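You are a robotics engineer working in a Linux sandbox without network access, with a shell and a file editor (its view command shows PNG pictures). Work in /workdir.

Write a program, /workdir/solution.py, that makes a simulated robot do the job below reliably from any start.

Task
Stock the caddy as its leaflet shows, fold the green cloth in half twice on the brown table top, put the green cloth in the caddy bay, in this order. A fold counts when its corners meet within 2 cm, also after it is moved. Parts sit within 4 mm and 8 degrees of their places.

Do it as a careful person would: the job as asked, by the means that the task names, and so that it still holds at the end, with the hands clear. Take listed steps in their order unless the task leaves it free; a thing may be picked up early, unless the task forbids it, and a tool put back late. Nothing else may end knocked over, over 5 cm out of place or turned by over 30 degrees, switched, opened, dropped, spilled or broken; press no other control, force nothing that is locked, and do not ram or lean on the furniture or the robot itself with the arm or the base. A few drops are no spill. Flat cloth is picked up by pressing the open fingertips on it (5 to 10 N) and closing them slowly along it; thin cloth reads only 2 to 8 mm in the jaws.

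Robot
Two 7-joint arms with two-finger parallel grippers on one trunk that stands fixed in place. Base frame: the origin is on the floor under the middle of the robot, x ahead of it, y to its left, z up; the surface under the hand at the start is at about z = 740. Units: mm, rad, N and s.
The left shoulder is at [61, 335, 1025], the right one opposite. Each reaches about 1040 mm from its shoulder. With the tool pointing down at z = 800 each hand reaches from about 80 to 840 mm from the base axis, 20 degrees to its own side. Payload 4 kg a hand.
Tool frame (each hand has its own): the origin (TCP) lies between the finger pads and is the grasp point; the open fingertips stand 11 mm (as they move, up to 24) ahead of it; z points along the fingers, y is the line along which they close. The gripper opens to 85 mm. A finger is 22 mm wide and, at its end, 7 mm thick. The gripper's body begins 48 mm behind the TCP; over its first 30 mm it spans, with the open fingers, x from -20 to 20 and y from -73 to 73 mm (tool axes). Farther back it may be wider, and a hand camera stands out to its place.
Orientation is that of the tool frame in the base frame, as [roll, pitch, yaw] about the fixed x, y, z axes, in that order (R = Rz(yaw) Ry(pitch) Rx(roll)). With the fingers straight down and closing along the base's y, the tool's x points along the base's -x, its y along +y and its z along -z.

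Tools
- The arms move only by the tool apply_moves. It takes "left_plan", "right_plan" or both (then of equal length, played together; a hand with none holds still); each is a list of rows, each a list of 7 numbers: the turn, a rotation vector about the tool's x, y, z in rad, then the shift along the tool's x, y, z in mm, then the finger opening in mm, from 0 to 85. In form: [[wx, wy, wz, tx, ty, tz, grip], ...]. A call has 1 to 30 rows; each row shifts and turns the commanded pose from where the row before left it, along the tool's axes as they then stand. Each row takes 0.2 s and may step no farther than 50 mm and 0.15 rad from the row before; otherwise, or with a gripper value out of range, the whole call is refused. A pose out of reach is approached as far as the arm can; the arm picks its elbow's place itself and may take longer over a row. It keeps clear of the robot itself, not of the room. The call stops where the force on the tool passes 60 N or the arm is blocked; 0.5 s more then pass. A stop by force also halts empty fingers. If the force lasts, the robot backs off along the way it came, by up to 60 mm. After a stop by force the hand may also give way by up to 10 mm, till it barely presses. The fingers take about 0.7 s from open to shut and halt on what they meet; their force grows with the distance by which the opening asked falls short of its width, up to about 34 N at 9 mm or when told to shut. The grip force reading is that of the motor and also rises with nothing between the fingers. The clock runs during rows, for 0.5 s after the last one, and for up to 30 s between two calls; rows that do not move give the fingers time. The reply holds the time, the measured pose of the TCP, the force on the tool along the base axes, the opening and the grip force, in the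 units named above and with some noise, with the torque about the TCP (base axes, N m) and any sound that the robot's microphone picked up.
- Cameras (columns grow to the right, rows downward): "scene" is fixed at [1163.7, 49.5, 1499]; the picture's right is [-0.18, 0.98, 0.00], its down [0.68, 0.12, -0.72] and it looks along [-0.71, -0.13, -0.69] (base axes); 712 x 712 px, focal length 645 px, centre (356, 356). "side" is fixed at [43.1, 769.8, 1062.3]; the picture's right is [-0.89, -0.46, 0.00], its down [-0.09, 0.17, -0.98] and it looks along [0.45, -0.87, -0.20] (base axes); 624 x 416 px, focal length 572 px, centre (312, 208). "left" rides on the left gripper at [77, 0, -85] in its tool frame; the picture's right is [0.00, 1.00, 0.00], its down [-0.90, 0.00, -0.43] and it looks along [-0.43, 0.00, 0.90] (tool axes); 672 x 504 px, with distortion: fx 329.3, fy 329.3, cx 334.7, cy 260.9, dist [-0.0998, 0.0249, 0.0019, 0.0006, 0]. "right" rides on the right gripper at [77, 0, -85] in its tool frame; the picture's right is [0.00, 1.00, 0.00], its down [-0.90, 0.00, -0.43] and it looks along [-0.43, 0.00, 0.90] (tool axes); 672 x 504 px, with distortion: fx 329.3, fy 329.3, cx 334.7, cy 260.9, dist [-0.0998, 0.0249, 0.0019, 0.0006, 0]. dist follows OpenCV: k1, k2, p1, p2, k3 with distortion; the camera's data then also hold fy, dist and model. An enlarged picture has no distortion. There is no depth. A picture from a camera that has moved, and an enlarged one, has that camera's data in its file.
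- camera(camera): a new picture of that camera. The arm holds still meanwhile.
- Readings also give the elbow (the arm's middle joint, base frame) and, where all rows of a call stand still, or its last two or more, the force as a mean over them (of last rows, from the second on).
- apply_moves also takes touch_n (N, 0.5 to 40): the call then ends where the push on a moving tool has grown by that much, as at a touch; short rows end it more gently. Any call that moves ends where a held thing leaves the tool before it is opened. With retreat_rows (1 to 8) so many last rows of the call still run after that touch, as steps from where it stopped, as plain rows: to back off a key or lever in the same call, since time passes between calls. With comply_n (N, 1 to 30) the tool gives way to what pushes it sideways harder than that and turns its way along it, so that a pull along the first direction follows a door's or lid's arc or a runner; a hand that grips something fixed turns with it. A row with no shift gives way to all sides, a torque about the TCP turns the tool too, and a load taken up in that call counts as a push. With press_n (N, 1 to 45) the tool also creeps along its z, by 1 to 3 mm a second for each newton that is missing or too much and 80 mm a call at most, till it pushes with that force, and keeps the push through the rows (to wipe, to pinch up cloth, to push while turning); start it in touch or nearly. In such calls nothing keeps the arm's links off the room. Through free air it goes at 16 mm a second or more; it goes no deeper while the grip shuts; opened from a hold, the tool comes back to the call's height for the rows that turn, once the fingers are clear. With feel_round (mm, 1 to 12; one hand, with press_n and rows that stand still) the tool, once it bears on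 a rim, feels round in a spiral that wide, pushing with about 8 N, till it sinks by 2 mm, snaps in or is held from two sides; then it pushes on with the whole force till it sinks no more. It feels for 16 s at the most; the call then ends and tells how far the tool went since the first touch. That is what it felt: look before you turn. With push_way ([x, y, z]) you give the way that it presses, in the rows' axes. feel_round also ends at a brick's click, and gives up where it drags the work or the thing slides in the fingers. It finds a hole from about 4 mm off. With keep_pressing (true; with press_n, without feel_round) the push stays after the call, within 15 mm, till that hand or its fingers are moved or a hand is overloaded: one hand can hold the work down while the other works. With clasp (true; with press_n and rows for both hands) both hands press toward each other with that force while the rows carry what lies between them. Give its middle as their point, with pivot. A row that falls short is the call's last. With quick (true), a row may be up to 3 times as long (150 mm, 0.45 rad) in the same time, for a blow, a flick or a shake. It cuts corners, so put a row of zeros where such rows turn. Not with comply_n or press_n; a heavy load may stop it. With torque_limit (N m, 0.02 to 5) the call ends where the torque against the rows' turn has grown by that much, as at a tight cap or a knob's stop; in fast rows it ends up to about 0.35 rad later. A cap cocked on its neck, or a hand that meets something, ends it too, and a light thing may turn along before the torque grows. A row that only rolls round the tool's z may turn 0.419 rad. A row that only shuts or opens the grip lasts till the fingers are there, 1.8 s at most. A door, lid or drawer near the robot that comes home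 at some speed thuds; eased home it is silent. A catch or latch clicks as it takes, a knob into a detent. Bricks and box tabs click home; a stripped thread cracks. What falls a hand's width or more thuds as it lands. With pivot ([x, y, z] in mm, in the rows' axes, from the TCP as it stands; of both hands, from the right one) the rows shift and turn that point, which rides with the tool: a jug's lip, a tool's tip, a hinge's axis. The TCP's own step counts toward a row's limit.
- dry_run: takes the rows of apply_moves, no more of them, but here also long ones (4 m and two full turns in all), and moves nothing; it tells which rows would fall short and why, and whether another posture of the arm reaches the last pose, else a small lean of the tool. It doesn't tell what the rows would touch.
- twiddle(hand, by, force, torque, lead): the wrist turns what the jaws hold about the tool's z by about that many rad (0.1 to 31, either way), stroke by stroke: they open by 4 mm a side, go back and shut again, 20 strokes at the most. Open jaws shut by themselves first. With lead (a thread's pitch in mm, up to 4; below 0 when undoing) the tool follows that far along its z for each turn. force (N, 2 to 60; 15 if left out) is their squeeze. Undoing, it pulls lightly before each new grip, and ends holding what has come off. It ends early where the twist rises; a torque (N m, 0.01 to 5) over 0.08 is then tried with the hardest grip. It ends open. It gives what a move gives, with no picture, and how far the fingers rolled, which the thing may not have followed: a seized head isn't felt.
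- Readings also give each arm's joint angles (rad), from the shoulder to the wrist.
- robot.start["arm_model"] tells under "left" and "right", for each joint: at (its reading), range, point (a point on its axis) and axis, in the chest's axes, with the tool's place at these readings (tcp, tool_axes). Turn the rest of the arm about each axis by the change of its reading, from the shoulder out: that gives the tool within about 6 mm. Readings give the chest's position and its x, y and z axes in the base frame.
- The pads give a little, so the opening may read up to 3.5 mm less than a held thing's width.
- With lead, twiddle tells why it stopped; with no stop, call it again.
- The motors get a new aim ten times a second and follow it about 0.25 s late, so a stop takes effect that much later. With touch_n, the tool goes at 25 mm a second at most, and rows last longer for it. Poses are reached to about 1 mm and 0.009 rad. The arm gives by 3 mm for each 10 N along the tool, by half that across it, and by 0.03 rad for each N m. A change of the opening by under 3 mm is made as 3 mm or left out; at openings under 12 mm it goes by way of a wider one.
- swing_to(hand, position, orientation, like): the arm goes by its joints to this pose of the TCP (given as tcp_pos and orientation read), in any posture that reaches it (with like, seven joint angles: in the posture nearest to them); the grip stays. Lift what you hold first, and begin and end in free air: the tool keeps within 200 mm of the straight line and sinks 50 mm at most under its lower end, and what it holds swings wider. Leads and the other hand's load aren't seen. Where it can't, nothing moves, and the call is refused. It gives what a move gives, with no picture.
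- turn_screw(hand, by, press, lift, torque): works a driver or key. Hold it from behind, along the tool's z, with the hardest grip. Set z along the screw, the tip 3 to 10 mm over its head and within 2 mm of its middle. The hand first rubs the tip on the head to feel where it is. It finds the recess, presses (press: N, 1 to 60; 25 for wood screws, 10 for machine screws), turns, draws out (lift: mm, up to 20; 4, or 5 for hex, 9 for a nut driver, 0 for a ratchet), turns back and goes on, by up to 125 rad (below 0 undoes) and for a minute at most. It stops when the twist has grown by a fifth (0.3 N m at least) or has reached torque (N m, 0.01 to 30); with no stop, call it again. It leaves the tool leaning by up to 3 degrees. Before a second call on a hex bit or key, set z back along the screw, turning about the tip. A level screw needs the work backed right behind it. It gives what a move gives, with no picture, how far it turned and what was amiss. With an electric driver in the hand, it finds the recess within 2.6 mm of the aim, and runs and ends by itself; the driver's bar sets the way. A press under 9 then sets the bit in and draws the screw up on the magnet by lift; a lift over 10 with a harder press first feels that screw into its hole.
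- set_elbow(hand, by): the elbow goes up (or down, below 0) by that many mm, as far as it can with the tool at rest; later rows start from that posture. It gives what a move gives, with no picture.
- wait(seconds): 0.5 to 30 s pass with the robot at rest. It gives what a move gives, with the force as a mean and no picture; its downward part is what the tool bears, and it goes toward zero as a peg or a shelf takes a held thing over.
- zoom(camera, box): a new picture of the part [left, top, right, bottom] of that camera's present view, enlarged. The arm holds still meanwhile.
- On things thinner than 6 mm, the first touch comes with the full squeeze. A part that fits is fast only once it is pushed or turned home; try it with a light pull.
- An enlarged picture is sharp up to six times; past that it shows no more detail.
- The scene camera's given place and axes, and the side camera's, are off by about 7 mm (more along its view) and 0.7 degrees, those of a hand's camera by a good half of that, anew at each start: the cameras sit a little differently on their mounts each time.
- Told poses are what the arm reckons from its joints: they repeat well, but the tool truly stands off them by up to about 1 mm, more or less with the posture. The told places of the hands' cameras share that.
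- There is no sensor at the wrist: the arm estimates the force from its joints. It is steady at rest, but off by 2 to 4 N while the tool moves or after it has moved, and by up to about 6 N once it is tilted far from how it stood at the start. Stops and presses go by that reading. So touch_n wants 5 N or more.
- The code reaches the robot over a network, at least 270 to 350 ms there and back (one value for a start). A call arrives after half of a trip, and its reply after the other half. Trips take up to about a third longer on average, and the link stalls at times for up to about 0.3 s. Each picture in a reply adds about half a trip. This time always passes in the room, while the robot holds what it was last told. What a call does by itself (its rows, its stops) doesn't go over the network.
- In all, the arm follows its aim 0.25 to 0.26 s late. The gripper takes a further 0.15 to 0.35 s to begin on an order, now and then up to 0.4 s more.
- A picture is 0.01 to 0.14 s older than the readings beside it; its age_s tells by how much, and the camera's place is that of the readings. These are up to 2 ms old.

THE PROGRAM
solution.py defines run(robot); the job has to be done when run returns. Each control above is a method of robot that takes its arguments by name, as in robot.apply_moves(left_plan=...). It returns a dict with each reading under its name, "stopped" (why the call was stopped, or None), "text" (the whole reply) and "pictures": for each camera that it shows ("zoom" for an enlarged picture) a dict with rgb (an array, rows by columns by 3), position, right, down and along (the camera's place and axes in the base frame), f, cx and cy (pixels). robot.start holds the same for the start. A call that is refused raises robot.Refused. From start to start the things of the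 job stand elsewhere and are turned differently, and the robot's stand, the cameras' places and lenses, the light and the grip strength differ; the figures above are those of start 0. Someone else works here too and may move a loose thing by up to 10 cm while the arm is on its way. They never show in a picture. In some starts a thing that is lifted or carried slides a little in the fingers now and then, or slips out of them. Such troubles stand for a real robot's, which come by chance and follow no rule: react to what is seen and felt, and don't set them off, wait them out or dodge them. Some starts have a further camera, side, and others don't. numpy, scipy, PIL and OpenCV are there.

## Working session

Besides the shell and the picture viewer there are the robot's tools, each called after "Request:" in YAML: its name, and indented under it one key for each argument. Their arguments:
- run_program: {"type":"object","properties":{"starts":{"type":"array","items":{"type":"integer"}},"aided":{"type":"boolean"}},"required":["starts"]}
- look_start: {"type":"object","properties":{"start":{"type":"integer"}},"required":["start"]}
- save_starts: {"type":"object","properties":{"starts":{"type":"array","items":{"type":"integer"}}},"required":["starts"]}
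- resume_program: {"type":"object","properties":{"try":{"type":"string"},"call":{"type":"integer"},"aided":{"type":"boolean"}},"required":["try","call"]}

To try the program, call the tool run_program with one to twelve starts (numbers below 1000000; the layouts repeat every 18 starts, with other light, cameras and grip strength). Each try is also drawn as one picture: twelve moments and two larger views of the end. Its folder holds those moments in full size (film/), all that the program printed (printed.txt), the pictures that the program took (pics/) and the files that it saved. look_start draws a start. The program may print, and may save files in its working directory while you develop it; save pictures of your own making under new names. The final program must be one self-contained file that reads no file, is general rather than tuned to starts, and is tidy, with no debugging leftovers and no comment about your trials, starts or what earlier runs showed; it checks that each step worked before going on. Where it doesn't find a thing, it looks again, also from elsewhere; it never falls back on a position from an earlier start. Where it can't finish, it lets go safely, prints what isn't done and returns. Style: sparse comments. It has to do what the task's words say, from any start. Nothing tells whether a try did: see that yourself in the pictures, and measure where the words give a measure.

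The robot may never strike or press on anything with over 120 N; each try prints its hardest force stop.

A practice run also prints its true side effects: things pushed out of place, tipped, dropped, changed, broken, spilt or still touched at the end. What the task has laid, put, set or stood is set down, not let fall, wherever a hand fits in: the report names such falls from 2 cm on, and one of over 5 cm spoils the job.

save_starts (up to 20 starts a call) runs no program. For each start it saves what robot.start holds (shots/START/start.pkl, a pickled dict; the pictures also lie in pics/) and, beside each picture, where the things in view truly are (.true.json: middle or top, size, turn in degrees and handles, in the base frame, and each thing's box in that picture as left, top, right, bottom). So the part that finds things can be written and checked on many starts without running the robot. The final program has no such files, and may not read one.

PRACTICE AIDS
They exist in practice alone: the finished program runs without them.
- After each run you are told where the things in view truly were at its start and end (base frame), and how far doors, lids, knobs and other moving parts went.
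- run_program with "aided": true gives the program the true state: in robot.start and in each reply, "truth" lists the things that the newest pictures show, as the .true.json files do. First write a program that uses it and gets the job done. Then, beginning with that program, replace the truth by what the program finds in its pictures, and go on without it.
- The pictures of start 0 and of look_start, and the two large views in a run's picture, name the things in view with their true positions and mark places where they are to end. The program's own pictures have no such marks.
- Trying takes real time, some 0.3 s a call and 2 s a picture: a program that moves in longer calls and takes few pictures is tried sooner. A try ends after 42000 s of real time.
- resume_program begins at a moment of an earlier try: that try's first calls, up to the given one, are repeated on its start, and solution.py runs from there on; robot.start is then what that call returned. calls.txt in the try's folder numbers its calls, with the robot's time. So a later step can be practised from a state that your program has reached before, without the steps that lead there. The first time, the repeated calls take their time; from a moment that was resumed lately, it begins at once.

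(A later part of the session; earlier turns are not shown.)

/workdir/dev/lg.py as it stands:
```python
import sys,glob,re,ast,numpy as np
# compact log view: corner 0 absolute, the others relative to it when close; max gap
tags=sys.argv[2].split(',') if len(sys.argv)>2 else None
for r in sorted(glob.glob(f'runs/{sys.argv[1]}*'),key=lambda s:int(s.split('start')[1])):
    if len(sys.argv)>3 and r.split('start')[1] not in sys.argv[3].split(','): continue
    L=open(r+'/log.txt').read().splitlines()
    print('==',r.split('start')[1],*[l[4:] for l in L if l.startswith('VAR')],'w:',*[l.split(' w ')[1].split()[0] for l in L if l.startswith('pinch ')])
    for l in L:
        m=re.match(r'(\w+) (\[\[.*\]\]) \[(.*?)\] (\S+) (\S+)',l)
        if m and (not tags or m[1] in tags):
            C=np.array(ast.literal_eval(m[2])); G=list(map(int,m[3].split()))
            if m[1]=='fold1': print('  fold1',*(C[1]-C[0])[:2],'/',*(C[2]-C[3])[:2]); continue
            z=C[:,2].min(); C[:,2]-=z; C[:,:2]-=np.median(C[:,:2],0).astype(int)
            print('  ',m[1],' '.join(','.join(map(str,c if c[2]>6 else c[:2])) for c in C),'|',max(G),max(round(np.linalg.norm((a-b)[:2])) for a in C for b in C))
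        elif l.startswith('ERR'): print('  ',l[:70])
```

Request:
run_program:
  starts: [181,183,185,186,187,188,189,191,192,193,194,195]
  aided: true

```text
start 181: the program ran to its end; ended at 287 s after 138 calls; force stops 0; side effects: none; picture: runs/023_start181/film.png
truly, at the start (base frame, mm): blue caddy middle [617.0, -214.0, 773.0], turned -86.0 degrees; filler tub middle [536.0, -36.0, 761.0], turned -29.0 degrees; roller sleeve middle [692.0, -16.0, 778.0], turned 94.0 degrees; stain bottle middle [608.0, -17.0, 773.0], turned 150.0 degrees; green cloth middle [673.0, 227.0, 742.0], its own corners [[555.0, 15.0, 741.0], [810.0, 69.0, 741.0], [796.0, 417.0, 742.0], [495.0, 374.0, 741.0]], 99% lying open; brown table top top [780.0, 325.0, 740.0], turned -90.0 degrees; caddy bay top [652.0, -211.0, 746.0], turned -86.0 degrees; white mailer right inner wall middle [590.0, 487.0, 741.0], turned to 0.0 degrees (shut 90.0, open 0.0); white mailer right wall top middle [590.0, 519.0, 741.0], turned to 0.0 degrees (shut 90.0, open 0.0); white mailer right front ear middle [505.0, 560.0, 741.0], turned to -0.0 degrees (shut 90.0, open 0.0)
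truly, at the end (base frame, mm): blue caddy middle [617.0, -214.0, 773.0], turned -86.0 degrees; filler tub middle [486.0, -162.0, 767.0], turned -55.0 degrees; roller sleeve middle [490.0, -228.0, 800.0], turned 69.0 degrees; stain bottle middle [494.0, -285.0, 779.0], turned -147.0 degrees; green cloth middle [662.0, -219.0, 756.0], its own corners [[726.0, -132.0, 749.0], [718.0, -139.0, 752.0], [726.0, -128.0, 747.0], [721.0, -128.0, 748.0]], 24% lying open; brown table top top [780.0, 325.0, 740.0], turned -90.0 degrees; caddy bay top [652.0, -211.0, 746.0], turned -86.0 degrees; white mailer right front ear middle [505.0, 560.0, 741.0], turned to -0.0 degrees (shut 90.0, open 0.0); white mailer right inner wall middle [590.0, 487.0, 741.0], turned to 0.0 degrees (shut 90.0, open 0.0); white mailer right wall top middle [590.0, 519.0, 741.0], turned to 0.0 degrees (shut 90.0, open 0.0); white mailer right outer wall middle [590.0, 552.0, 741.0], turned to -0.0 degrees (shut 90.0, open 0.0); white mailer front wall middle [504.0, 670.0, 741.0], turned to 0.0 degrees (shut 90.0, open 0.0); white mailer middle [590.0, 670.0, 741.0], turned -90.0 degrees; white mailer right back ear middle [675.0, 560.0, 741.0], turned to 0.0 degrees (shut 90.0, open 0.0); white mailer back wall middle [676.0, 670.0, 741.0], turned to -0.0 degrees (shut 90.0, open 0.0)
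truly, parts that move: white mailer right inner wall turns from 90 (shut) to 0 (open) degrees: 0 at the start, 0 to 0 on the way, 0 at the end; white mailer right wall top turns from 90 (shut) to 0 (open) degrees: 0 at the start, 0 to 0 on the way, 0 at the end; white mailer right front ear turns from 90 (shut) to 0 (open) degrees: -0 at the start, -0 to -0 on the way, -0 at the end; white mailer right outer wall turns from 90 (shut) to 0 (open) degrees: -0 at the start, -0 to -0 on the way, -0 at the end; white mailer front wall turns from 90 (shut) to 0 (open) degrees: 0 at the start, 0 to 0 on the way, 0 at the end; white mailer right back ear turns from 90 (shut) to 0 (open) degrees: 0 at the start, 0 to 0 on the way, 0 at the end; white mailer back wall turns from 90 (shut) to 0 (open) degrees: -0 at the start, -0 to -0 on the way, -0 at the end; white mailer right lid wing turns from 90 (shut) to 0 (open) degrees: 0 at the start, 0 to 0 on the way, 0 at the end

start 183: the program ran to its end; ended at 309 s after 147 calls; force stops 0; side effects: none; picture: runs/023_start183/film.png
truly, at the start (base frame, mm): blue caddy middle [586.0, -272.0, 773.0], turned 98.0 degrees; filler tub middle [480.0, -79.0, 761.0], turned -69.0 degrees; roller sleeve middle [788.0, -63.0, 778.0], turned -115.0 degrees; stain bottle middle [580.0, -102.0, 773.0], turned 115.0 degrees; green cloth middle [553.0, 152.0, 741.0], its own corners [[400.0, -44.0, 741.0], [705.0, -30.0, 741.0], [697.0, 334.0, 741.0], [393.0, 321.0, 741.0]], 100% lying open; brown table top top [730.0, 275.0, 740.0], turned -90.0 degrees; caddy bay top [551.0, -276.0, 746.0], turned 98.0 degrees; white mailer right inner wall middle [540.0, 437.0, 741.0], turned to 0.0 degrees (shut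 90.0, open 0.0); white mailer right wall top middle [540.0, 469.0, 741.0], turned to 0.0 degrees (shut 90.0, open 0.0); white mailer right outer wall middle [540.0, 502.0, 741.0], turned to -0.0 degrees (shut 90.0, open 0.0); white mailer right front ear middle [455.0, 510.0, 741.0], turned to -0.0 degrees (shut 90.0, open 0.0); white mailer right back ear middle [624.0, 510.0, 741.0], turned to 0.0 degrees (shut 90.0, open 0.0)
truly, at the end (base frame, mm): blue caddy middle [586.0, -272.0, 773.0], turned 98.0 degrees; filler tub middle [720.0, -315.0, 767.0], turned 111.0 degrees; roller sleeve middle [711.0, -249.0, 800.0], turned 163.0 degrees; stain bottle middle [704.0, -193.0, 779.0], turned 3.0 degrees; green cloth middle [559.0, -279.0, 756.0], its own corners [[625.0, -189.0, 748.0], [617.0, -195.0, 753.0], [616.0, -185.0, 747.0], [611.0, -187.0, 749.0]], 24% lying open; brown table top top [730.0, 275.0, 740.0], turned -90.0 degrees; caddy bay top [551.0, -277.0, 746.0], turned 98.0 degrees; white mailer right front ear middle [455.0, 510.0, 741.0], turned to -0.0 degrees (shut 90.0, open 0.0); white mailer front wall middle [454.0, 620.0, 741.0], turned to 0.0 degrees (shut 90.0, open 0.0); white mailer right wall top middle [540.0, 469.0, 741.0], turned to 0.0 degrees (shut 90.0, open 0.0); white mailer right outer wall middle [540.0, 502.0, 741.0], turned to -0.0 degrees (shut 90.0, open 0.0); white mailer right inner wall middle [540.0, 437.0, 741.0], turned to 0.0 degrees (shut 90.0, open 0.0); white mailer middle [540.0, 620.0, 741.0], turned -90.0 degrees; white mailer right back ear middle [624.0, 510.0, 741.0], turned to 0.0 degrees (shut 90.0, open 0.0); white mailer left front ear middle [455.0, 730.0, 741.0], turned to -0.0 degrees (shut 90.0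, open 0.0); white mailer back wall middle [626.0, 620.0, 741.0], turned to -0.0 degrees (shut 90.0, open 0.0)
truly, parts that move: white mailer right inner wall turns from 90 (shut) to 0 (open) degrees: 0 at the start, 0 to 0 on the way, 0 at the end; white mailer right wall top turns from 90 (shut) to 0 (open) degrees: 0 at the start, 0 to 0 on the way, 0 at the end; white mailer right outer wall turns from 90 (shut) to 0 (open) degrees: -0 at the start, -0 to -0 on the way, -0 at the end; white mailer right front ear turns from 90 (shut) to 0 (open) degrees: -0 at the start, -0 to -0 on the way, -0 at the end; white mailer right back ear turns from 90 (shut) to 0 (open) degrees: 0 at the start, 0 to 0 on the way, 0 at the end; white mailer front wall turns from 90 (shut) to 0 (open) degrees: 0 at the start, 0 to 0 on the way, 0 at the end; white mailer left front ear turns from 90 (shut) to 0 (open) degrees: -0 at the start, -0 to -0 on the way, -0 at the end; white mailer back wall turns from 90 (shut) to 0 (open) degrees: -0 at the start, -0 to -0 on the way, -0 at the end

start 185: the program ran to its end; ended at 296 s after 138 calls; force stops 0; side effects: none; picture: runs/023_start185/film.png
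truly, at the start (base frame, mm): blue caddy middle [610.0, -221.0, 773.0], turned -94.0 degrees; filler tub middle [632.0, -48.0, 761.0], turned -83.0 degrees; roller sleeve middle [514.0, -35.0, 778.0], turned -174.0 degrees; stain bottle middle [711.0, -20.0, 773.0], turned -94.0 degrees; green cloth middle [572.0, 241.0, 741.0], its own corners [[412.0, 51.0, 741.0], [717.0, 53.0, 741.0], [723.0, 418.0, 741.0], [418.0, 415.0, 741.0]], 100% lying open; brown table top top [730.0, 325.0, 740.0], turned -90.0 degrees; caddy bay top [645.0, -223.0, 746.0], turned -94.0 degrees; white mailer right inner wall middle [540.0, 487.0, 741.0], turned to 0.0 degrees (shut 90.0, open 0.0); white mailer right wall top middle [540.0, 519.0, 741.0], turned to 0.0 degrees (shut 90.0, open 0.0)
truly, at the end (base frame, mm): blue caddy middle [610.0, -221.0, 773.0], turned -94.0 degrees; filler tub middle [487.0, -153.0, 767.0], turned -95.0 degrees; roller sleeve middle [482.0, -219.0, 800.0], turned 175.0 degrees; stain bottle middle [479.0, -275.0, 779.0], turned -33.0 degrees; green cloth middle [653.0, -231.0, 756.0], its own corners [[730.0, -151.0, 750.0], [722.0, -157.0, 753.0], [727.0, -150.0, 747.0], [722.0, -150.0, 749.0]], 24% lying open; brown table top top [730.0, 325.0, 740.0], turned -90.0 degrees; caddy bay top [645.0, -223.0, 746.0], turned -94.0 degrees; white mailer right front ear middle [455.0, 560.0, 741.0], turned to -0.0 degrees (shut 90.0, open 0.0); white mailer right inner wall middle [540.0, 487.0, 741.0], turned to 0.0 degrees (shut 90.0, open 0.0); white mailer right wall top middle [540.0, 519.0, 741.0], turned to 0.0 degrees (shut 90.0, open 0.0); white mailer right outer wall middle [540.0, 552.0, 741.0], turned to -0.0 degrees (shut 90.0, open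 0.0)
truly, parts that move: white mailer right inner wall turns from 90 (shut) to 0 (open) degrees: 0 at the start, 0 to 0 on the way, 0 at the end; white mailer right wall top turns from 90 (shut) to 0 (open) degrees: 0 at the start, 0 to 0 on the way, 0 at the end; white mailer right front ear turns from 90 (shut) to 0 (open) degrees: -0 at the start, -0 to -0 on the way, -0 at the end; white mailer right outer wall turns from 90 (shut) to 0 (open) degrees: -0 at the start, -0 to -0 on the way, -0 at the end; white mailer front wall turns from 90 (shut) to 0 (open) degrees: 0 at the start, 0 to 0 on the way, 0 at the end; white mailer right back ear turns from 90 (shut) to 0 (open) degrees: 0 at the start, 0 to 0 on the way, 0 at the end; white mailer left front ear turns from 90 (shut) to 0 (open) degrees: -0 at the start, -0 to -0 on the way, -0 at the end; white mailer back wall turns from 90 (shut) to 0 (open) degrees: -0 at the start, -0 to -0 on the way, -0 at the end

start 186: the program ran to its end; ended at 289 s after 138 calls; force stops 0; side effects: none; picture: runs/023_start186/film.png
truly, at the start (base frame, mm): blue caddy middle [521.0, -358.0, 773.0], turned -84.0 degrees; filler tub middle [379.0, -185.0, 761.0], turned -3.0 degrees; roller sleeve middle [668.0, -193.0, 778.0], turned 33.0 degrees; stain bottle middle [540.0, -196.0, 773.0], turned -97.0 degrees; green cloth middle [527.0, 93.0, 741.0], its own corners [[371.0, -101.0, 741.0], [676.0, -91.0, 741.0], [672.0, 273.0, 741.0], [368.0, 263.0, 741.0]], 100% lying open; brown table top top [680.0, 175.0, 740.0], turned -90.0 degrees; caddy bay top [556.0, -354.0, 746.0], turned -84.0 degrees; white mailer right inner wall middle [490.0, 337.0, 741.0], turned to 0.0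 degrees (shut 90.0, open 0.0)
truly, at the end (base frame, mm): blue caddy middle [521.0, -358.0, 773.0], turned -83.0 degrees; filler tub middle [388.0, -313.0, 767.0], turned -48.0 degrees; roller sleeve middle [395.0, -379.0, 800.0], turned -109.0 degrees; stain bottle middle [401.0, -436.0, 779.0], turned -20.0 degrees; green cloth middle [562.0, -362.0, 753.0], its own corners [[635.0, -274.0, 747.0], [626.0, -277.0, 752.0], [626.0, -270.0, 747.0], [621.0, -272.0, 749.0]], 26% lying open; brown table top top [680.0, 175.0, 740.0], turned -90.0 degrees; caddy bay top [556.0, -354.0, 746.0], turned -83.0 degrees; white mailer front wall middle [404.0, 520.0, 741.0], turned to 0.0 degrees (shut 90.0, open 0.0); white mailer right front ear middle [405.0, 410.0, 741.0], turned to -0.0 degrees (shut 90.0, open 0.0); white mailer middle [490.0, 520.0, 741.0], turned -90.0 degrees; white mailer right outer wall middle [490.0, 402.0, 741.0], turned to -0.0 degrees (shut 90.0, open 0.0); white mailer left front ear middle [405.0, 630.0, 741.0], turned to -0.0 degrees (shut 90.0, open 0.0); white mailer right wall top middle [490.0, 369.0, 741.0], turned to 0.0 degrees (shut 90.0, open 0.0); white mailer right inner wall middle [490.0, 337.0, 741.0], turned to 0.0 degrees (shut 90.0, open 0.0); white mailer left outer wall middle [490.0, 638.0, 741.0], turned to -0.0 degrees (shut 90.0, open 0.0); white mailer back wall middle [576.0, 520.0, 741.0], turned to -0.0 degrees (shut 90.0, open 0.0)
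truly, parts that move: white mailer right inner wall turns from 90 (shut) to 0 (open) degrees: 0 at the start, 0 to 0 on the way, 0 at the end; white mailer front wall turns from 90 (shut) to 0 (open) degrees: 0 at the start, 0 to 0 on the way, 0 at the end; white mailer right front ear turns from 90 (shut) to 0 (open) degrees: -0 at the start, -0 to -0 on the way, -0 at the end; white mailer right outer wall turns from 90 (shut) to 0 (open) degrees: -0 at the start, -0 to -0 on the way, -0 at the end; white mailer left front ear turns from 90 (shut) to 0 (open) degrees: -0 at the start, -0 to -0 on the way, -0 at the end; white mailer right wall top turns from 90 (shut) to 0 (open) degrees: 0 at the start, 0 to 0 on the way, 0 at the end; white mailer left outer wall turns from 90 (shut) to 0 (open) degrees: -0 at the start, -0 to -0 on the way, -0 at the end; white mailer back wall turns from 90 (shut) to 0 (open) degrees: -0 at the start, -0 to -0 on the way, -0 at the end

start 187: the program ran to its end; ended at 303 s after 138 calls; force stops 0; side effects: none; picture: runs/023_start187/film.png
truly, at the start (base frame, mm): blue caddy middle [538.0, -224.0, 773.0], turned -89.0 degrees; filler tub middle [614.0, -35.0, 761.0], turned -85.0 degrees; roller sleeve middle [734.0, -25.0, 778.0], turned 23.0 degrees; stain bottle middle [514.0, -86.0, 773.0], turned -84.0 degrees; green cloth middle [545.0, 197.0, 741.0], its own corners [[389.0, 3.0, 741.0], [694.0, 12.0, 741.0], [691.0, 377.0, 741.0], [386.0, 368.0, 741.0]], 100% lying open; brown table top top [680.0, 325.0, 740.0], turned -90.0 degrees; caddy bay top [573.0, -223.0, 746.0], turned -89.0 degrees
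truly, at the end (base frame, mm): blue caddy middle [538.0, -224.0, 773.0], turned -89.0 degrees; filler tub middle [409.0, -167.0, 767.0], turned -136.0 degrees; roller sleeve middle [410.0, -233.0, 800.0], turned 25.0 degrees; stain bottle middle [411.0, -290.0, 779.0], turned -81.0 degrees; green cloth middle [578.0, -230.0, 755.0], its own corners [[653.0, -149.0, 747.0], [644.0, -153.0, 753.0], [645.0, -145.0, 747.0], [641.0, -147.0, 749.0]], 24% lying open; brown table top top [680.0, 325.0, 740.0], turned -90.0 degrees; caddy bay top [573.0, -223.0, 746.0], turned -89.0 degrees; white mailer right front ear middle [405.0, 560.0, 741.0], turned to -0.0 degrees (shut 90.0, open 0.0); white mailer right inner wall middle [490.0, 487.0, 741.0], turned to 0.0 degrees (shut 90.0, open 0.0); white mailer right wall top middle [490.0, 519.0, 741.0], turned to 0.0 degrees (shut 90.0, open 0.0); white mailer right outer wall middle [490.0, 552.0, 741.0], turned to -0.0 degrees (shut 90.0, open 0.0); white mailer front wall middle [404.0, 670.0, 741.0], turned to 0.0 degrees (shut 90.0, open 0.0); white mailer right back ear middle [575.0, 560.0, 741.0], turned to 0.0 degrees (shut 90.0, open 0.0); white mailer middle [490.0, 670.0, 741.0], turned -90.0 degrees; white mailer back wall middle [576.0, 670.0, 741.0], turned to -0.0 degrees (shut 90.0, open 0.0); white mailer right lid wing middle [661.0, 571.0, 741.0], turned to 0.0 degrees (shut 90.0, open 0.0)
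truly, parts that move: white mailer right front ear turns from 90 (shut) to 0 (open) degrees: -0 at the start, -0 to -0 on the way, -0 at the end; white mailer right inner wall turns from 90 (shut) to 0 (open) degrees: 0 at the start, 0 to 0 on the way, 0 at the end; white mailer right wall top turns from 90 (shut) to 0 (open) degrees: 0 at the start, 0 to 0 on the way, 0 at the end; white mailer right outer wall turns from 90 (shut) to 0 (open) degrees: -0 at the start, -0 to -0 on the way, -0 at the end; white mailer front wall turns from 90 (shut) to 0 (open) degrees: 0 at the start, 0 to 0 on the way, 0 at the end; white mailer right back ear turns from 90 (shut) to 0 (open) degrees: 0 at the start, 0 to 0 on the way, 0 at the end; white mailer back wall turns from 90 (shut) to 0 (open) degrees: -0 at the start, -0 to -0 on the way, -0 at the end; white mailer right lid wing turns from 90 (shut) to 0 (open) degrees: 0 at the start, 0 to 0 on the way, 0 at the end

start 188: the program ran to its end; ended at 284 s after 138 calls; force stops 0; side effects: none; picture: runs/023_start188/film.png
truly, at the start (base frame, mm): blue caddy middle [557.0, -333.0, 773.0], turned -90.0 degrees; filler tub middle [455.0, -171.0, 761.0], turned -71.0 degrees; roller sleeve middle [569.0, -161.0, 778.0], turned -18.0 degrees; stain bottle middle [690.0, -114.0, 773.0], turned -45.0 degrees; green cloth middle [534.0, 130.0, 741.0], its own corners [[397.0, -77.0, 741.0], [700.0, -40.0, 741.0], [663.0, 323.0, 741.0], [361.0, 286.0, 741.0]], 100% lying open; brown table top top [680.0, 225.0, 740.0], turned -90.0 degrees; caddy bay top [592.0, -333.0, 746.0], turned -90.0 degrees
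truly, at the end (base frame, mm): blue caddy middle [557.0, -333.0, 773.0], turned -90.0 degrees; filler tub middle [430.0, -272.0, 767.0], turned -101.0 degrees; roller sleeve middle [429.0, -339.0, 800.0], turned -33.0 degrees; stain bottle middle [428.0, -395.0, 779.0], turned -44.0 degrees; green cloth middle [601.0, -334.0, 755.0], its own corners [[674.0, -251.0, 748.0], [669.0, -258.0, 753.0], [666.0, -246.0, 747.0], [663.0, -248.0, 749.0]], 25% lying open; brown table top top [680.0, 225.0, 740.0], turned -90.0 degrees; caddy bay top [592.0, -333.0, 746.0], turned -90.0 degrees; white mailer right front ear middle [405.0, 460.0, 741.0], turned to -0.0 degrees (shut 90.0, open 0.0); white mailer front wall middle [404.0, 570.0, 741.0], turned to 0.0 degrees (shut 90.0, open 0.0); white mailer right outer wall middle [490.0, 452.0, 741.0], turned to -0.0 degrees (shut 90.0, open 0.0); white mailer right wall top middle [490.0, 419.0, 741.0], turned to 0.0 degrees (shut 90.0, open 0.0); white mailer middle [490.0, 570.0, 741.0], turned -90.0 degrees; white mailer right inner wall middle [490.0, 387.0, 741.0], turned to 0.0 degrees (shut 90.0, open 0.0); white mailer right back ear middle [574.0, 460.0, 741.0], turned to 0.0 degrees (shut 90.0, open 0.0); white mailer left front ear middle [405.0, 680.0, 741.0], turned to -0.0 degrees (shut 90.0, open 0.0); white mailer back wall middle [576.0, 570.0, 741.0], turned to -0.0 degrees (shut 90.0, open 0.0)
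truly, parts that move: white mailer right front ear turns from 90 (shut) to 0 (open) degrees: -0 at the start, -0 to -0 on the way, -0 at the end; white mailer front wall turns from 90 (shut) to 0 (open) degrees: 0 at the start, 0 to 0 on the way, 0 at the end; white mailer right outer wall turns from 90 (shut) to 0 (open) degrees: -0 at the start, -0 to -0 on the way, -0 at the end; white mailer right wall top turns from 90 (shut) to 0 (open) degrees: 0 at the start, 0 to 0 on the way, 0 at the end; white mailer right inner wall turns from 90 (shut) to 0 (open) degrees: 0 at the start, 0 to 0 on the way, 0 at the end; white mailer right back ear turns from 90 (shut) to 0 (open) degrees: 0 at the start, 0 to 0 on the way, 0 at the end; white mailer left front ear turns from 90 (shut) to 0 (open) degrees: -0 at the start, -0 to -0 on the way, -0 at the end; white mailer back wall turns from 90 (shut) to 0 (open) degrees: -0 at the start, -0 to -0 on the way, -0 at the end

start 189: the program ran to its end; ended at 292 s after 140 calls; force stops 0; side effects: none; picture: runs/023_start189/film.png
truly, at the start (base frame, mm): blue caddy middle [604.0, -321.0, 773.0], turned -92.0 degrees; filler tub middle [782.0, -122.0, 761.0], turned 38.0 degrees; roller sleeve middle [479.0, -118.0, 778.0], turned 3.0 degrees; stain bottle middle [594.0, -118.0, 773.0], turned 131.0 degrees; green cloth middle [594.0, 123.0, 741.0], its own corners [[485.0, -100.0, 741.0], [780.0, -24.0, 741.0], [697.0, 331.0, 741.0], [402.0, 255.0, 741.0]], 100% lying open; brown table top top [730.0, 225.0, 740.0], turned -90.0 degrees; caddy bay top [639.0, -322.0, 746.0], turned -92.0 degrees
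truly, at the end (base frame, mm): blue caddy middle [604.0, -321.0, 773.0], turned -92.0 degrees; filler tub middle [478.0, -256.0, 767.0], turned -9.0 degrees; roller sleeve middle [475.0, -323.0, 800.0], turned -30.0 degrees; stain bottle middle [474.0, -379.0, 779.0], turned -178.0 degrees; green cloth middle [648.0, -350.0, 762.0], its own corners [[722.0, -280.0, 751.0], [687.0, -247.0, 747.0], [717.0, -268.0, 747.0], [689.0, -271.0, 749.0]], 21% lying open; brown table top top [730.0, 225.0, 740.0], turned -90.0 degrees; white mailer right front ear middle [455.0, 460.0, 741.0], turned to -0.0 degrees (shut 90.0, open 0.0); white mailer front wall middle [454.0, 570.0, 741.0], turned to 0.0 degrees (shut 90.0, open 0.0); white mailer right outer wall middle [540.0, 452.0, 741.0], turned to -0.0 degrees (shut 90.0, open 0.0); white mailer right wall top middle [540.0, 419.0, 741.0], turned to 0.0 degrees (shut 90.0, open 0.0); white mailer middle [540.0, 570.0, 741.0], turned -90.0 degrees; white mailer right inner wall middle [540.0, 387.0, 741.0], turned to 0.0 degrees (shut 90.0, open 0.0); white mailer left front ear middle [455.0, 680.0, 741.0], turned to -0.0 degrees (shut 90.0, open 0.0); white mailer left outer wall middle [540.0, 688.0, 741.0], turned to -0.0 degrees (shut 90.0, open 0.0); white mailer left inner wall middle [540.0, 753.0, 741.0], turned to 0.0 degrees (shut 90.0, open 0.0); white mailer right lid wing middle [711.0, 471.0, 741.0], turned to 0.0 degrees (shut 90.0, open 0.0)
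truly, parts that move: white mailer right front ear turns from 90 (shut) to 0 (open) degrees: -0 at the start, -0 to -0 on the way, -0 at the end; white mailer front wall turns from 90 (shut) to 0 (open) degrees: 0 at the start, 0 to 0 on the way, 0 at the end; white mailer right outer wall turns from 90 (shut) to 0 (open) degrees: -0 at the start, -0 to -0 on the way, -0 at the end; white mailer right wall top turns from 90 (shut) to 0 (open) degrees: 0 at the start, 0 to 0 on the way, 0 at the end; white mailer right inner wall turns from 90 (shut) to 0 (open) degrees: 0 at the start, 0 to 0 on the way, 0 at the end; white mailer right back ear turns from 90 (shut) to 0 (open) degrees: 0 at the start, 0 to 0 on the way, 0 at the end; white mailer back wall turns from 90 (shut) to 0 (open) degrees: -0 at the start, -0 to -0 on the way, -0 at the end; white mailer left outer wall turns from 90 (shut) to 0 (open) degrees: -0 at the start, -0 to -0 on the way, -0 at the end
Stopped, because the cloth does not lie neatly in the bay. Not done: lay it in the bay.

start 191: the program ran to its end; ended at 416 s after 202 calls; force stops 1, the hardest at 60 N; side effects: none; picture: runs/023_start191/film.png
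truly, at the start (base frame, mm): blue caddy middle [550.0, -361.0, 773.0], turned -89.0 degrees; filler tub middle [467.0, -205.0, 761.0], turned -88.0 degrees; roller sleeve middle [606.0, -198.0, 778.0], turned -101.0 degrees; stain bottle middle [400.0, -214.0, 773.0], turned 140.0 degrees; green cloth middle [550.0, 95.0, 741.0], its own corners [[424.0, -119.0, 741.0], [724.0, -66.0, 741.0], [670.0, 294.0, 741.0], [369.0, 242.0, 741.0]], 100% lying open; brown table top top [680.0, 175.0, 740.0], turned -90.0 degrees; caddy bay top [585.0, -360.0, 746.0], turned -89.0 degrees
truly, at the end (base frame, mm): blue caddy middle [497.0, -374.0, 773.0], turned -91.0 degrees; filler tub middle [370.0, -312.0, 767.0], turned -156.0 degrees; roller sleeve middle [369.0, -378.0, 800.0], turned -115.0 degrees; stain bottle middle [456.0, -324.0, 761.0], turned 166.0 degrees; green cloth middle [550.0, 95.0, 741.0], its own corners [[424.0, -119.0, 741.0], [724.0, -66.0, 741.0], [670.0, 294.0, 741.0], [369.0, 242.0, 741.0]], 100% lying open; brown table top top [680.0, 175.0, 740.0], turned -90.0 degrees; caddy bay top [532.0, -375.0, 746.0], turned -91.0 degrees; white mailer front wall middle [404.0, 520.0, 741.0], turned to 0.0 degrees (shut 90.0, open 0.0); white mailer right front ear middle [405.0, 410.0, 741.0], turned to -0.0 degrees (shut 90.0, open 0.0); white mailer middle [490.0, 520.0, 741.0], turned -90.0 degrees; white mailer right outer wall middle [490.0, 402.0, 741.0], turned to -0.0 degrees (shut 90.0, open 0.0); white mailer left front ear middle [405.0, 630.0, 741.0], turned to -0.0 degrees (shut 90.0, open 0.0); white mailer right wall top middle [490.0, 369.0, 741.0], turned to 0.0 degrees (shut 90.0, open 0.0); white mailer right inner wall middle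 [490.0, 337.0, 741.0], turned to 0.0 degrees (shut 90.0, open 0.0); white mailer left outer wall middle [490.0, 638.0, 741.0], turned to -0.0 degrees (shut 90.0, open 0.0); white mailer back wall middle [576.0, 520.0, 741.0], turned to -0.0 degrees (shut 90.0, open 0.0)
truly, parts that move: white mailer front wall turns from 90 (shut) to 0 (open) degrees: 0 at the start, 0 to 0 on the way, 0 at the end; white mailer right front ear turns from 90 (shut) to 0 (open) degrees: -0 at the start, -0 to -0 on the way, -0 at the end; white mailer right outer wall turns from 90 (shut) to 0 (open) degrees: -0 at the start, -0 to -0 on the way, -0 at the end; white mailer right wall top turns from 90 (shut) to 0 (open) degrees: 0 at the start, 0 to 0 on the way, 0 at the end; white mailer right inner wall turns from 90 (shut) to 0 (open) degrees: 0 at the start, 0 to 0 on the way, 0 at the end; white mailer back wall turns from 90 (shut) to 0 (open) degrees: -0 at the start, -0 to -0 on the way, -0 at the end; white mailer right back ear turns from 90 (shut) to 0 (open) degrees: 0 at the start, 0 to 0 on the way, 0 at the end; white mailer lid turns from 90 (shut) to 0 (open) degrees: -0 at the start, -0 to -0 on the way, -0 at the end
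Stopped, because the stain bottle could not be seated. Not done: seat the stain bottle, fold the cloth once, fold it again, lay it in the bay.

start 192: the program ran to its end; ended at 285 s after 138 calls; force stops 0; side effects: none; picture: runs/023_start192/film.png
truly, at the start (base frame, mm): blue caddy middle [587.0, -319.0, 773.0], turned -94.0 degrees; filler tub middle [425.0, -130.0, 761.0], turned 13.0 degrees; roller sleeve middle [685.0, -116.0, 778.0], turned 152.0 degrees; stain bottle middle [605.0, -159.0, 773.0], turned -123.0 degrees; green cloth middle [539.0, 150.0, 741.0], its own corners [[426.0, -71.0, 741.0], [722.0, 0.0, 741.0], [646.0, 356.0, 741.0], [349.0, 286.0, 741.0]], 100% lying open; brown table top top [680.0, 225.0, 740.0], turned -90.0 degrees; caddy bay top [622.0, -321.0, 746.0], turned -94.0 degrees; white mailer right inner wall middle [490.0, 387.0, 741.0], turned to 0.0 degrees (shut 90.0, open 0.0); white mailer right wall top middle [490.0, 419.0, 741.0], turned to 0.0 degrees (shut 90.0, open 0.0); white mailer right outer wall middle [490.0, 452.0, 741.0], turned to -0.0 degrees (shut 90.0, open 0.0); white mailer right back ear middle [574.0, 460.0, 741.0], turned to 0.0 degrees (shut 90.0, open 0.0)
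truly, at the end (base frame, mm): blue caddy middle [587.0, -319.0, 773.0], turned -94.0 degrees; filler tub middle [464.0, -250.0, 767.0], turned 1.0 degrees; roller sleeve middle [459.0, -316.0, 800.0], turned 134.0 degrees; stain bottle middle [455.0, -372.0, 779.0], turned -74.0 degrees; green cloth middle [632.0, -329.0, 756.0], its own corners [[709.0, -252.0, 748.0], [701.0, -257.0, 752.0], [703.0, -247.0, 747.0], [699.0, -249.0, 749.0]], 24% lying open; brown table top top [680.0, 225.0, 740.0], turned -90.0 degrees; caddy bay top [622.0, -321.0, 746.0], turned -94.0 degrees; white mailer right front ear middle [405.0, 460.0, 741.0], turned to -0.0 degrees (shut 90.0, open 0.0); white mailer front wall middle [404.0, 570.0, 741.0], turned to 0.0 degrees (shut 90.0, open 0.0); white mailer right outer wall middle [490.0, 452.0, 741.0], turned to -0.0 degrees (shut 90.0, open 0.0); white mailer right wall top middle [490.0, 419.0, 741.0], turned to 0.0 degrees (shut 90.0, open 0.0); white mailer middle [490.0, 570.0, 741.0], turned -90.0 degrees; white mailer right inner wall middle [490.0, 387.0, 741.0], turned to 0.0 degrees (shut 90.0, open 0.0); white mailer right back ear middle [574.0, 460.0, 741.0], turned to 0.0 degrees (shut 90.0, open 0.0); white mailer left front ear middle [405.0, 680.0, 741.0], turned to -0.0 degrees (shut 90.0, open 0.0); white mailer back wall middle [576.0, 570.0, 741.0], turned to -0.0 degrees (shut 90.0, open 0.0)
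truly, parts that move: white mailer right inner wall turns from 90 (shut) to 0 (open) degrees: 0 at the start, 0 to 0 on the way, 0 at the end; white mailer right wall top turns from 90 (shut) to 0 (open) degrees: 0 at the start, 0 to 0 on the way, 0 at the end; white mailer right outer wall turns from 90 (shut) to 0 (open) degrees: -0 at the start, -0 to -0 on the way, -0 at the end; white mailer right back ear turns from 90 (shut) to 0 (open) degrees: 0 at the start, 0 to 0 on the way, 0 at the end; white mailer right front ear turns from 90 (shut) to 0 (open) degrees: -0 at the start, -0 to -0 on the way, -0 at the end; white mailer front wall turns from 90 (shut) to 0 (open) degrees: 0 at the start, 0 to 0 on the way, 0 at the end; white mailer left front ear turns from 90 (shut) to 0 (open) degrees: -0 at the start, -0 to -0 on the way, -0 at the end; white mailer back wall turns from 90 (shut) to 0 (open) degrees: -0 at the start, -0 to -0 on the way, -0 at the end

start 193: the program ran to its end; ended at 466 s after 238 calls; force stops 0; side effects: none; picture: runs/023_start193/film.png
truly, at the start (base frame, mm): blue caddy middle [600.0, -366.0, 773.0], turned -93.0 degrees; filler tub middle [566.0, -213.0, 761.0], turned -97.0 degrees; roller sleeve middle [642.0, -174.0, 778.0], turned 138.0 degrees; stain bottle middle [476.0, -198.0, 773.0], turned 135.0 degrees; green cloth middle [586.0, 109.0, 741.0], its own corners [[454.0, -101.0, 741.0], [756.0, -57.0, 741.0], [711.0, 305.0, 741.0], [409.0, 261.0, 741.0]], 100% lying open; brown table top top [730.0, 175.0, 740.0], turned -90.0 degrees; caddy bay top [635.0, -368.0, 746.0], turned -93.0 degrees
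truly, at the end (base frame, mm): blue caddy middle [549.0, -384.0, 773.0], turned -102.0 degrees; filler tub middle [438.0, -299.0, 767.0], turned -176.0 degrees; roller sleeve middle [423.0, -363.0, 800.0], turned 107.0 degrees; stain bottle middle [412.0, -418.0, 779.0], turned 17.0 degrees; green cloth middle [581.0, -396.0, 752.0], its own corners [[679.0, -331.0, 748.0], [666.0, -333.0, 753.0], [671.0, -326.0, 747.0], [666.0, -324.0, 748.0]], 27% lying open; brown table top top [730.0, 175.0, 740.0], turned -90.0 degrees; caddy bay top [583.0, -391.0, 746.0], turned -102.0 degrees; white mailer front wall middle [454.0, 520.0, 741.0], turned to 0.0 degrees (shut 90.0, open 0.0); white mailer right front ear middle [455.0, 410.0, 741.0], turned to -0.0 degrees (shut 90.0, open 0.0); white mailer middle [540.0, 520.0, 741.0], turned -90.0 degrees; white mailer left front ear middle [455.0, 630.0, 741.0], turned to -0.0 degrees (shut 90.0, open 0.0); white mailer right outer wall middle [540.0, 402.0, 741.0], turned to -0.0 degrees (shut 90.0, open 0.0); white mailer right wall top middle [540.0, 369.0, 741.0], turned to 0.0 degrees (shut 90.0, open 0.0); white mailer right inner wall middle [540.0, 337.0, 741.0], turned to 0.0 degrees (shut 90.0, open 0.0); white mailer left outer wall middle [540.0, 638.0, 741.0], turned to -0.0 degrees (shut 90.0, open 0.0); white mailer back wall middle [626.0, 520.0, 741.0], turned to -0.0 degrees (shut 90.0, open 0.0)
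truly, parts that move: white mailer front wall turns from 90 (shut) to 0 (open) degrees: 0 at the start, 0 to 0 on the way, 0 at the end; white mailer right front ear turns from 90 (shut) to 0 (open) degrees: -0 at the start, -0 to -0 on the way, -0 at the end; white mailer left front ear turns from 90 (shut) to 0 (open) degrees: -0 at the start, -0 to -0 on the way, -0 at the end; white mailer right outer wall turns from 90 (shut) to 0 (open) degrees: -0 at the start, -0 to -0 on the way, -0 at the end; white mailer right wall top turns from 90 (shut) to 0 (open) degrees: 0 at the start, 0 to 0 on the way, 0 at the end; white mailer right inner wall turns from 90 (shut) to 0 (open) degrees: 0 at the start, 0 to 0 on the way, 0 at the end; white mailer left outer wall turns from 90 (shut) to 0 (open) degrees: -0 at the start, -0 to -0 on the way, -0 at the end; white mailer back wall turns from 90 (shut) to 0 (open) degrees: -0 at the start, -0 to -0 on the way, -0 at the end

start 194: the program ran to its end; ended at 301 s after 138 calls; force stops 0; side effects: none; picture: runs/023_start194/film.png
truly, at the start (base frame, mm): blue caddy middle [668.0, -265.0, 773.0], turned -90.0 degrees; filler tub middle [498.0, -110.0, 761.0], turned -163.0 degrees; roller sleeve middle [829.0, -106.0, 778.0], turned -6.0 degrees; stain bottle middle [622.0, -122.0, 773.0], turned 12.0 degrees; green cloth middle [609.0, 202.0, 741.0], its own corners [[465.0, 0.0, 741.0], [769.0, 27.0, 741.0], [745.0, 391.0, 741.0], [441.0, 364.0, 741.0]], 100% lying open; brown table top top [780.0, 275.0, 740.0], turned -90.0 degrees; caddy bay top [703.0, -266.0, 746.0], turned -90.0 degrees; white mailer right inner wall middle [590.0, 437.0, 741.0], turned to 0.0 degrees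 (shut 90.0, open 0.0); white mailer right wall top middle [590.0, 469.0, 741.0], turned to 0.0 degrees (shut 90.0, open 0.0)
truly, at the end (base frame, mm): blue caddy middle [668.0, -265.0, 773.0], turned -90.0 degrees; filler tub middle [541.0, -205.0, 767.0], turned 136.0 degrees; roller sleeve middle [540.0, -271.0, 800.0], turned -22.0 degrees; stain bottle middle [540.0, -327.0, 779.0], turned 27.0 degrees; green cloth middle [708.0, -275.0, 752.0], its own corners [[789.0, -194.0, 747.0], [785.0, -198.0, 750.0], [779.0, -191.0, 747.0], [773.0, -193.0, 749.0]], 26% lying open; brown table top top [780.0, 275.0, 740.0], turned -90.0 degrees; caddy bay top [703.0, -266.0, 746.0], turned -90.0 degrees; white mailer right front ear middle [505.0, 510.0, 741.0], turned to -0.0 degrees (shut 90.0, open 0.0); white mailer front wall middle [504.0, 620.0, 741.0], turned to 0.0 degrees (shut 90.0, open 0.0); white mailer right wall top middle [590.0, 469.0, 741.0], turned to 0.0 degrees (shut 90.0, open 0.0); white mailer right outer wall middle [590.0, 502.0, 741.0], turned to -0.0 degrees (shut 90.0, open 0.0); white mailer right inner wall middle [590.0, 437.0, 741.0], turned to 0.0 degrees (shut 90.0, open 0.0); white mailer middle [590.0, 620.0, 741.0], turned -90.0 degrees; white mailer left front ear middle [505.0, 730.0, 741.0], turned to -0.0 degrees (shut 90.0, open 0.0); white mailer right back ear middle [674.0, 510.0, 741.0], turned to 0.0 degrees (shut 90.0, open 0.0); white mailer back wall middle [676.0, 620.0, 741.0], turned to -0.0 degrees (shut 90.0, open 0.0)
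truly, parts that move: white mailer right inner wall turns from 90 (shut) to 0 (open) degrees: 0 at the start, 0 to 0 on the way, 0 at the end; white mailer right wall top turns from 90 (shut) to 0 (open) degrees: 0 at the start, 0 to 0 on the way, 0 at the end; white mailer right front ear turns from 90 (shut) to 0 (open) degrees: -0 at the start, -0 to -0 on the way, -0 at the end; white mailer front wall turns from 90 (shut) to 0 (open) degrees: 0 at the start, 0 to 0 on the way, 0 at the end; white mailer right outer wall turns from 90 (shut) to 0 (open) degrees: -0 at the start, -0 to -0 on the way, -0 at the end; white mailer left front ear turns from 90 (shut) to 0 (open) degrees: -0 at the start, -0 to -0 on the way, -0 at the end; white mailer right back ear turns from 90 (shut) to 0 (open) degrees: 0 at the start, 0 to 0 on the way, 0 at the end; white mailer back wall turns from 90 (shut) to 0 (open) degrees: -0 at the start, -0 to -0 on the way, -0 at the end

start 195: the program ran to its end; ended at 305 s after 139 calls; force stops 0; side effects: none; picture: runs/023_start195/film.png
truly, at the start (base frame, mm): blue caddy middle [571.0, -253.0, 773.0], turned 90.0 degrees; filler tub middle [468.0, -81.0, 761.0], turned -104.0 degrees; roller sleeve middle [540.0, -70.0, 778.0], turned 39.0 degrees; stain bottle middle [703.0, -10.0, 774.0], turned -43.0 degrees; green cloth middle [593.0, 180.0, 741.0], its own corners [[430.0, -8.0, 741.0], [734.0, -10.0, 741.0], [745.0, 353.0, 741.0], [442.0, 356.0, 741.0]], 100% lying open; brown table top top [680.0, 275.0, 740.0], turned -90.0 degrees; caddy bay top [536.0, -253.0, 746.0], turned 90.0 degrees; white mailer right inner wall middle [490.0, 437.0, 741.0], turned to 0.0 degrees (shut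 90.0, open 0.0); white mailer right wall top middle [490.0, 469.0, 741.0], turned to 0.0 degrees (shut 90.0, open 0.0)
truly, at the end (base frame, mm): blue caddy middle [569.0, -254.0, 773.0], turned 90.0 degrees; filler tub middle [696.0, -313.0, 767.0], turned 1.0 degrees; roller sleeve middle [696.0, -249.0, 800.0], turned 166.0 degrees; stain bottle middle [696.0, -193.0, 779.0], turned -156.0 degrees; green cloth middle [544.0, -264.0, 756.0], its own corners [[615.0, -171.0, 747.0], [609.0, -179.0, 752.0], [607.0, -179.0, 747.0], [601.0, -180.0, 749.0]], 24% lying open; brown table top top [680.0, 275.0, 740.0], turned -90.0 degrees; caddy bay top [534.0, -254.0, 746.0], turned 90.0 degrees; white mailer right front ear middle [405.0, 510.0, 741.0], turned to -0.0 degrees (shut 90.0, open 0.0); white mailer right wall top middle [490.0, 469.0, 741.0], turned to 0.0 degrees (shut 90.0, open 0.0); white mailer right outer wall middle [490.0, 502.0, 741.0], turned to -0.0 degrees (shut 90.0, open 0.0); white mailer right inner wall middle [490.0, 437.0, 741.0], turned to 0.0 degrees (shut 90.0, open 0.0); white mailer front wall middle [404.0, 620.0, 741.0], turned to 0.0 degrees (shut 90.0, open 0.0); white mailer middle [490.0, 620.0, 741.0], turned -90.0 degrees; white mailer right back ear middle [575.0, 510.0, 741.0], turned to 0.0 degrees (shut 90.0, open 0.0); white mailer back wall middle [576.0, 620.0, 741.0], turned to -0.0 degrees (shut 90.0, open 0.0); white mailer right lid wing middle [661.0, 521.0, 741.0], turned to 0.0 degrees (shut 90.0, open 0.0)
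truly, parts that move: white mailer right inner wall turns from 90 (shut) to 0 (open) degrees: 0 at the start, 0 to 0 on the way, 0 at the end; white mailer right wall top turns from 90 (shut) to 0 (open) degrees: 0 at the start, 0 to 0 on the way, 0 at the end; white mailer right front ear turns from 90 (shut) to 0 (open) degrees: -0 at the start, -0 to -0 on the way, -0 at the end; white mailer right outer wall turns from 90 (shut) to 0 (open) degrees: -0 at the start, -0 to -0 on the way, -0 at the end; white mailer front wall turns from 90 (shut) to 0 (open) degrees: 0 at the start, 0 to 0 on the way, 0 at the end; white mailer right back ear turns from 90 (shut) to 0 (open) degrees: 0 at the start, 0 to 0 on the way, 0 at the end; white mailer back wall turns from 90 (shut) to 0 (open) degrees: -0 at the start, -0 to -0 on the way, -0 at the end; white mailer right lid wing turns from 90 (shut) to 0 (open) degrees: 0 at the start, 0 to 0 on the way, 0 at the end
```

```bash
cd /workdir; python3 dev/lg.py 023 fold1,fold2,pushed,clamped,bay; grep -hE "^inbay" runs/023_*/log.txt | cut -c1-120
```

```text
== 181 w: 2.3 2.3 10.1
  fold1 3 9 / 3 5
   clamped -31,-184,15 -29,-175,11 32,181 29,176 | 371 370
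   fold2 0,1 1,-6 1,3 -2,-1 | 10 9
   pushed 1,2 0,-5,9 2,5 -1,-1 | 14 10
   clamped 0,2 2,-6,8 0,3 -1,-2 | 12 9
   bay 3,-2 -5,-9 3,2 -2,2 | 14 14
== 183 w: 2.4 2.7 6.0
  fold1 5 8 / 3 6
   clamped -31,-184,16 -26,-176,12 30,182 27,176 | 371 371
   fold2 0,2 3,-2 1,3 -2,-4 | 8 8
   pushed -1,5,7 1,-1,9 1,2 -2,-5 | 11 10
   pushed -1,6,8 1,-1,10 3,2 0,-5 | 12 11
   clamped 0,6,7 3,-1,11 0,1 0,-5 | 12 11
   bay 9,-1 1,-7 0,3 -5,1 | 14 14
== 185 w: 2.9 3.2 7.2
  fold1 5 8 / 3 6
   clamped -30,-183,16 -26,-176,12 29,183 26,177 | 371 371
   fold2 -5,0 0,-1 4,8 1,1 | 12 12
   pushed -3,2 1,-1,9 3,4 0,-2 | 10 7
   clamped -3,2,8 1,-2,9 0,2 0,-4 | 10 7
   bay 6,-1 -2,-7 3,0 -2,0 | 10 10
== 186 w: 2.8 2.8 5.2
  fold1 6 7 / 3 6
   clamped -32,-183,16 -27,-177,11 31,182 28,176 | 371 370
   fold2 1,6 0,0 2,1 -1,-5 | 11 11
   pushed 1,5 -3,0,8 1,0 -1,-6 | 11 11
   clamped -1,5 1,0,14 1,0 0,-5 | 14 10
   bay 9,-1 0,-4 0,3 -5,1 | 14 14
== 187 w: 2.9 2.2 4.3
  fold1 6 7 / 3 6
   clamped -31,-183,16 -26,-177,11 29,183 26,177 | 371 371
   fold2 0,5 0,0 2,1 -2,-5 | 10 10
   pushed 1,5 0,0,7 3,1 0,-5 | 10 10
   clamped 0,5,8 3,0,13 1,1 0,-5 | 13 10
   bay 9,-1 0,-5 1,3 -3,1 | 12 12
== 188 w: 2.9 2.3 6.5
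  fold1 5 8 / 3 6
   clamped -30,-183,15 -26,-176,12 29,183 26,177 | 371 371
   fold2 -3,0 2,0 2,5 -1,-1 | 8 7
   pushed 0,1 1,0,10 1,1 -1,-5 | 10 6
   clamped 1,3,7 5,0,9 0,0 0,-5 | 10 8
   bay 7,-2 2,-9 -1,3 -4,1 | 14 12
== 189 w: 2.9 2.9 6.0
  fold1 -12 36 / 6 25
   clamped -24,-203 -44,-159,20 30,184 24,159 | 391 391
   fold2 7,12 -29,-10 4,10 -4,-16 | 42 42
   pushed 5,16,14 -23,-12 2,13,10 -1,-14,11 | 42 40
   clamped 5,17 -26,-13,14 0,13 1,-13 | 44 43
   bay 19,-11 -16,22 14,1 -14,-2 | 48 48
   ERR Failed('the cloth does not lie neatly in the bay') Traceback (most
== 191 w:
   ERR Failed('the stain bottle could not be seated') Traceback (most rec
== 192 w: 2.4 2.4 6.5
  fold1 5 8 / 3 6
   clamped -29,-184,15 -25,-176,12 29,182 26,176 | 371 371
   fold2 -1,1 3,0 2,6 -1,0 | 9 7
   pushed 0,2 1,-1,11 0,1 -2,-5 | 11 7
   clamped 1,4,8 4,0,11 -2,0 -1,-5 | 13 9
   bay 7,-2 -1,-7 1,3 -3,1 | 11 10
== 193 w: 3.2 2.4 8.0
  fold1 5 8 / 4 6
   clamped -30,-184,16 -26,-176,12 30,182 26,176 | 371 371
   fold2 -1,2 2,-2 2,3 -2,-3 | 7 7
   pushed -1,4 1,0,9 2,1 -2,-5 | 10 9
   clamped 1,6,8 4,0,11 0,1 -1,-4 | 12 10
   bay 11,-3 -2,-5 3,2 -2,4 | 15 15
== 194 w: 2.3 2.3 7.1
  fold1 5 8 / 3 6
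   clamped -32,-183,15 -27,-176,11 30,183 27,177 | 372 371
   fold2 -7,0 -1,0 5,3 2,-3 | 13 12
   pushed -3,4 -1,2,9 5,-2 1,-8 | 13 13
   clamped -2,5,12 0,3,14 1,-3 2,-8 | 15 14
   bay 7,-1 3,-5 -3,2 -9,0 | 16 16
== 195 w: 2.4 2.4 4.1
  fold1 4 9 / 3 6
   clamped -31,-184,15 -27,-176,11 31,182 28,176 | 372 371
   fold2 -5,7 0,2 5,-1 1,-7 | 15 15
   pushed -4,4 -2,1,10 6,-1 3,-8 | 15 14
   clamped -6,7,14 -1,2,15 2,-1 2,-6 | 18 15
   bay 7,8 1,0 -1,0 -7,-1 | 17 17
inbay 24421 1.0 [-68.4 -97.8   8. ] [106.7  74.9   8. ]
inbay 24291 1.0 [-102.4  -79.9    8. ] [68.5 92.8  8. ]
inbay 24771 0.999 [ -78.3 -100.7    8. ] [105.   75.8   8. ]
inbay 26850 1.0 [-88.3 -97.1   8. ] [105.9  73.1   8. ]
inbay 25042 1.0 [-80.  -98.3   8. ] [100.7  74.7   8. ]
inbay 24562 1.0 [-67.3 -89.2   8. ] [107.2  85.3   8. ]
inbay 22462 0.947 [ -67.5 -127.9    8. ] [92.1 75.8  8. ]
inbay 24774 0.998 [ -73.  -101.1    8. ] [104.8  77.    8. ]
inbay 27840 1.0 [-101.8  -98.1    8. ] [106.1  81.    8. ]
inbay 27060 1.0 [-92.1 -97.1   8. ] [104.2  72.2   8. ]
inbay 24286 0.998 [-102.1  -80.1    8. ] [ 87.1 101.1   8. ]
```

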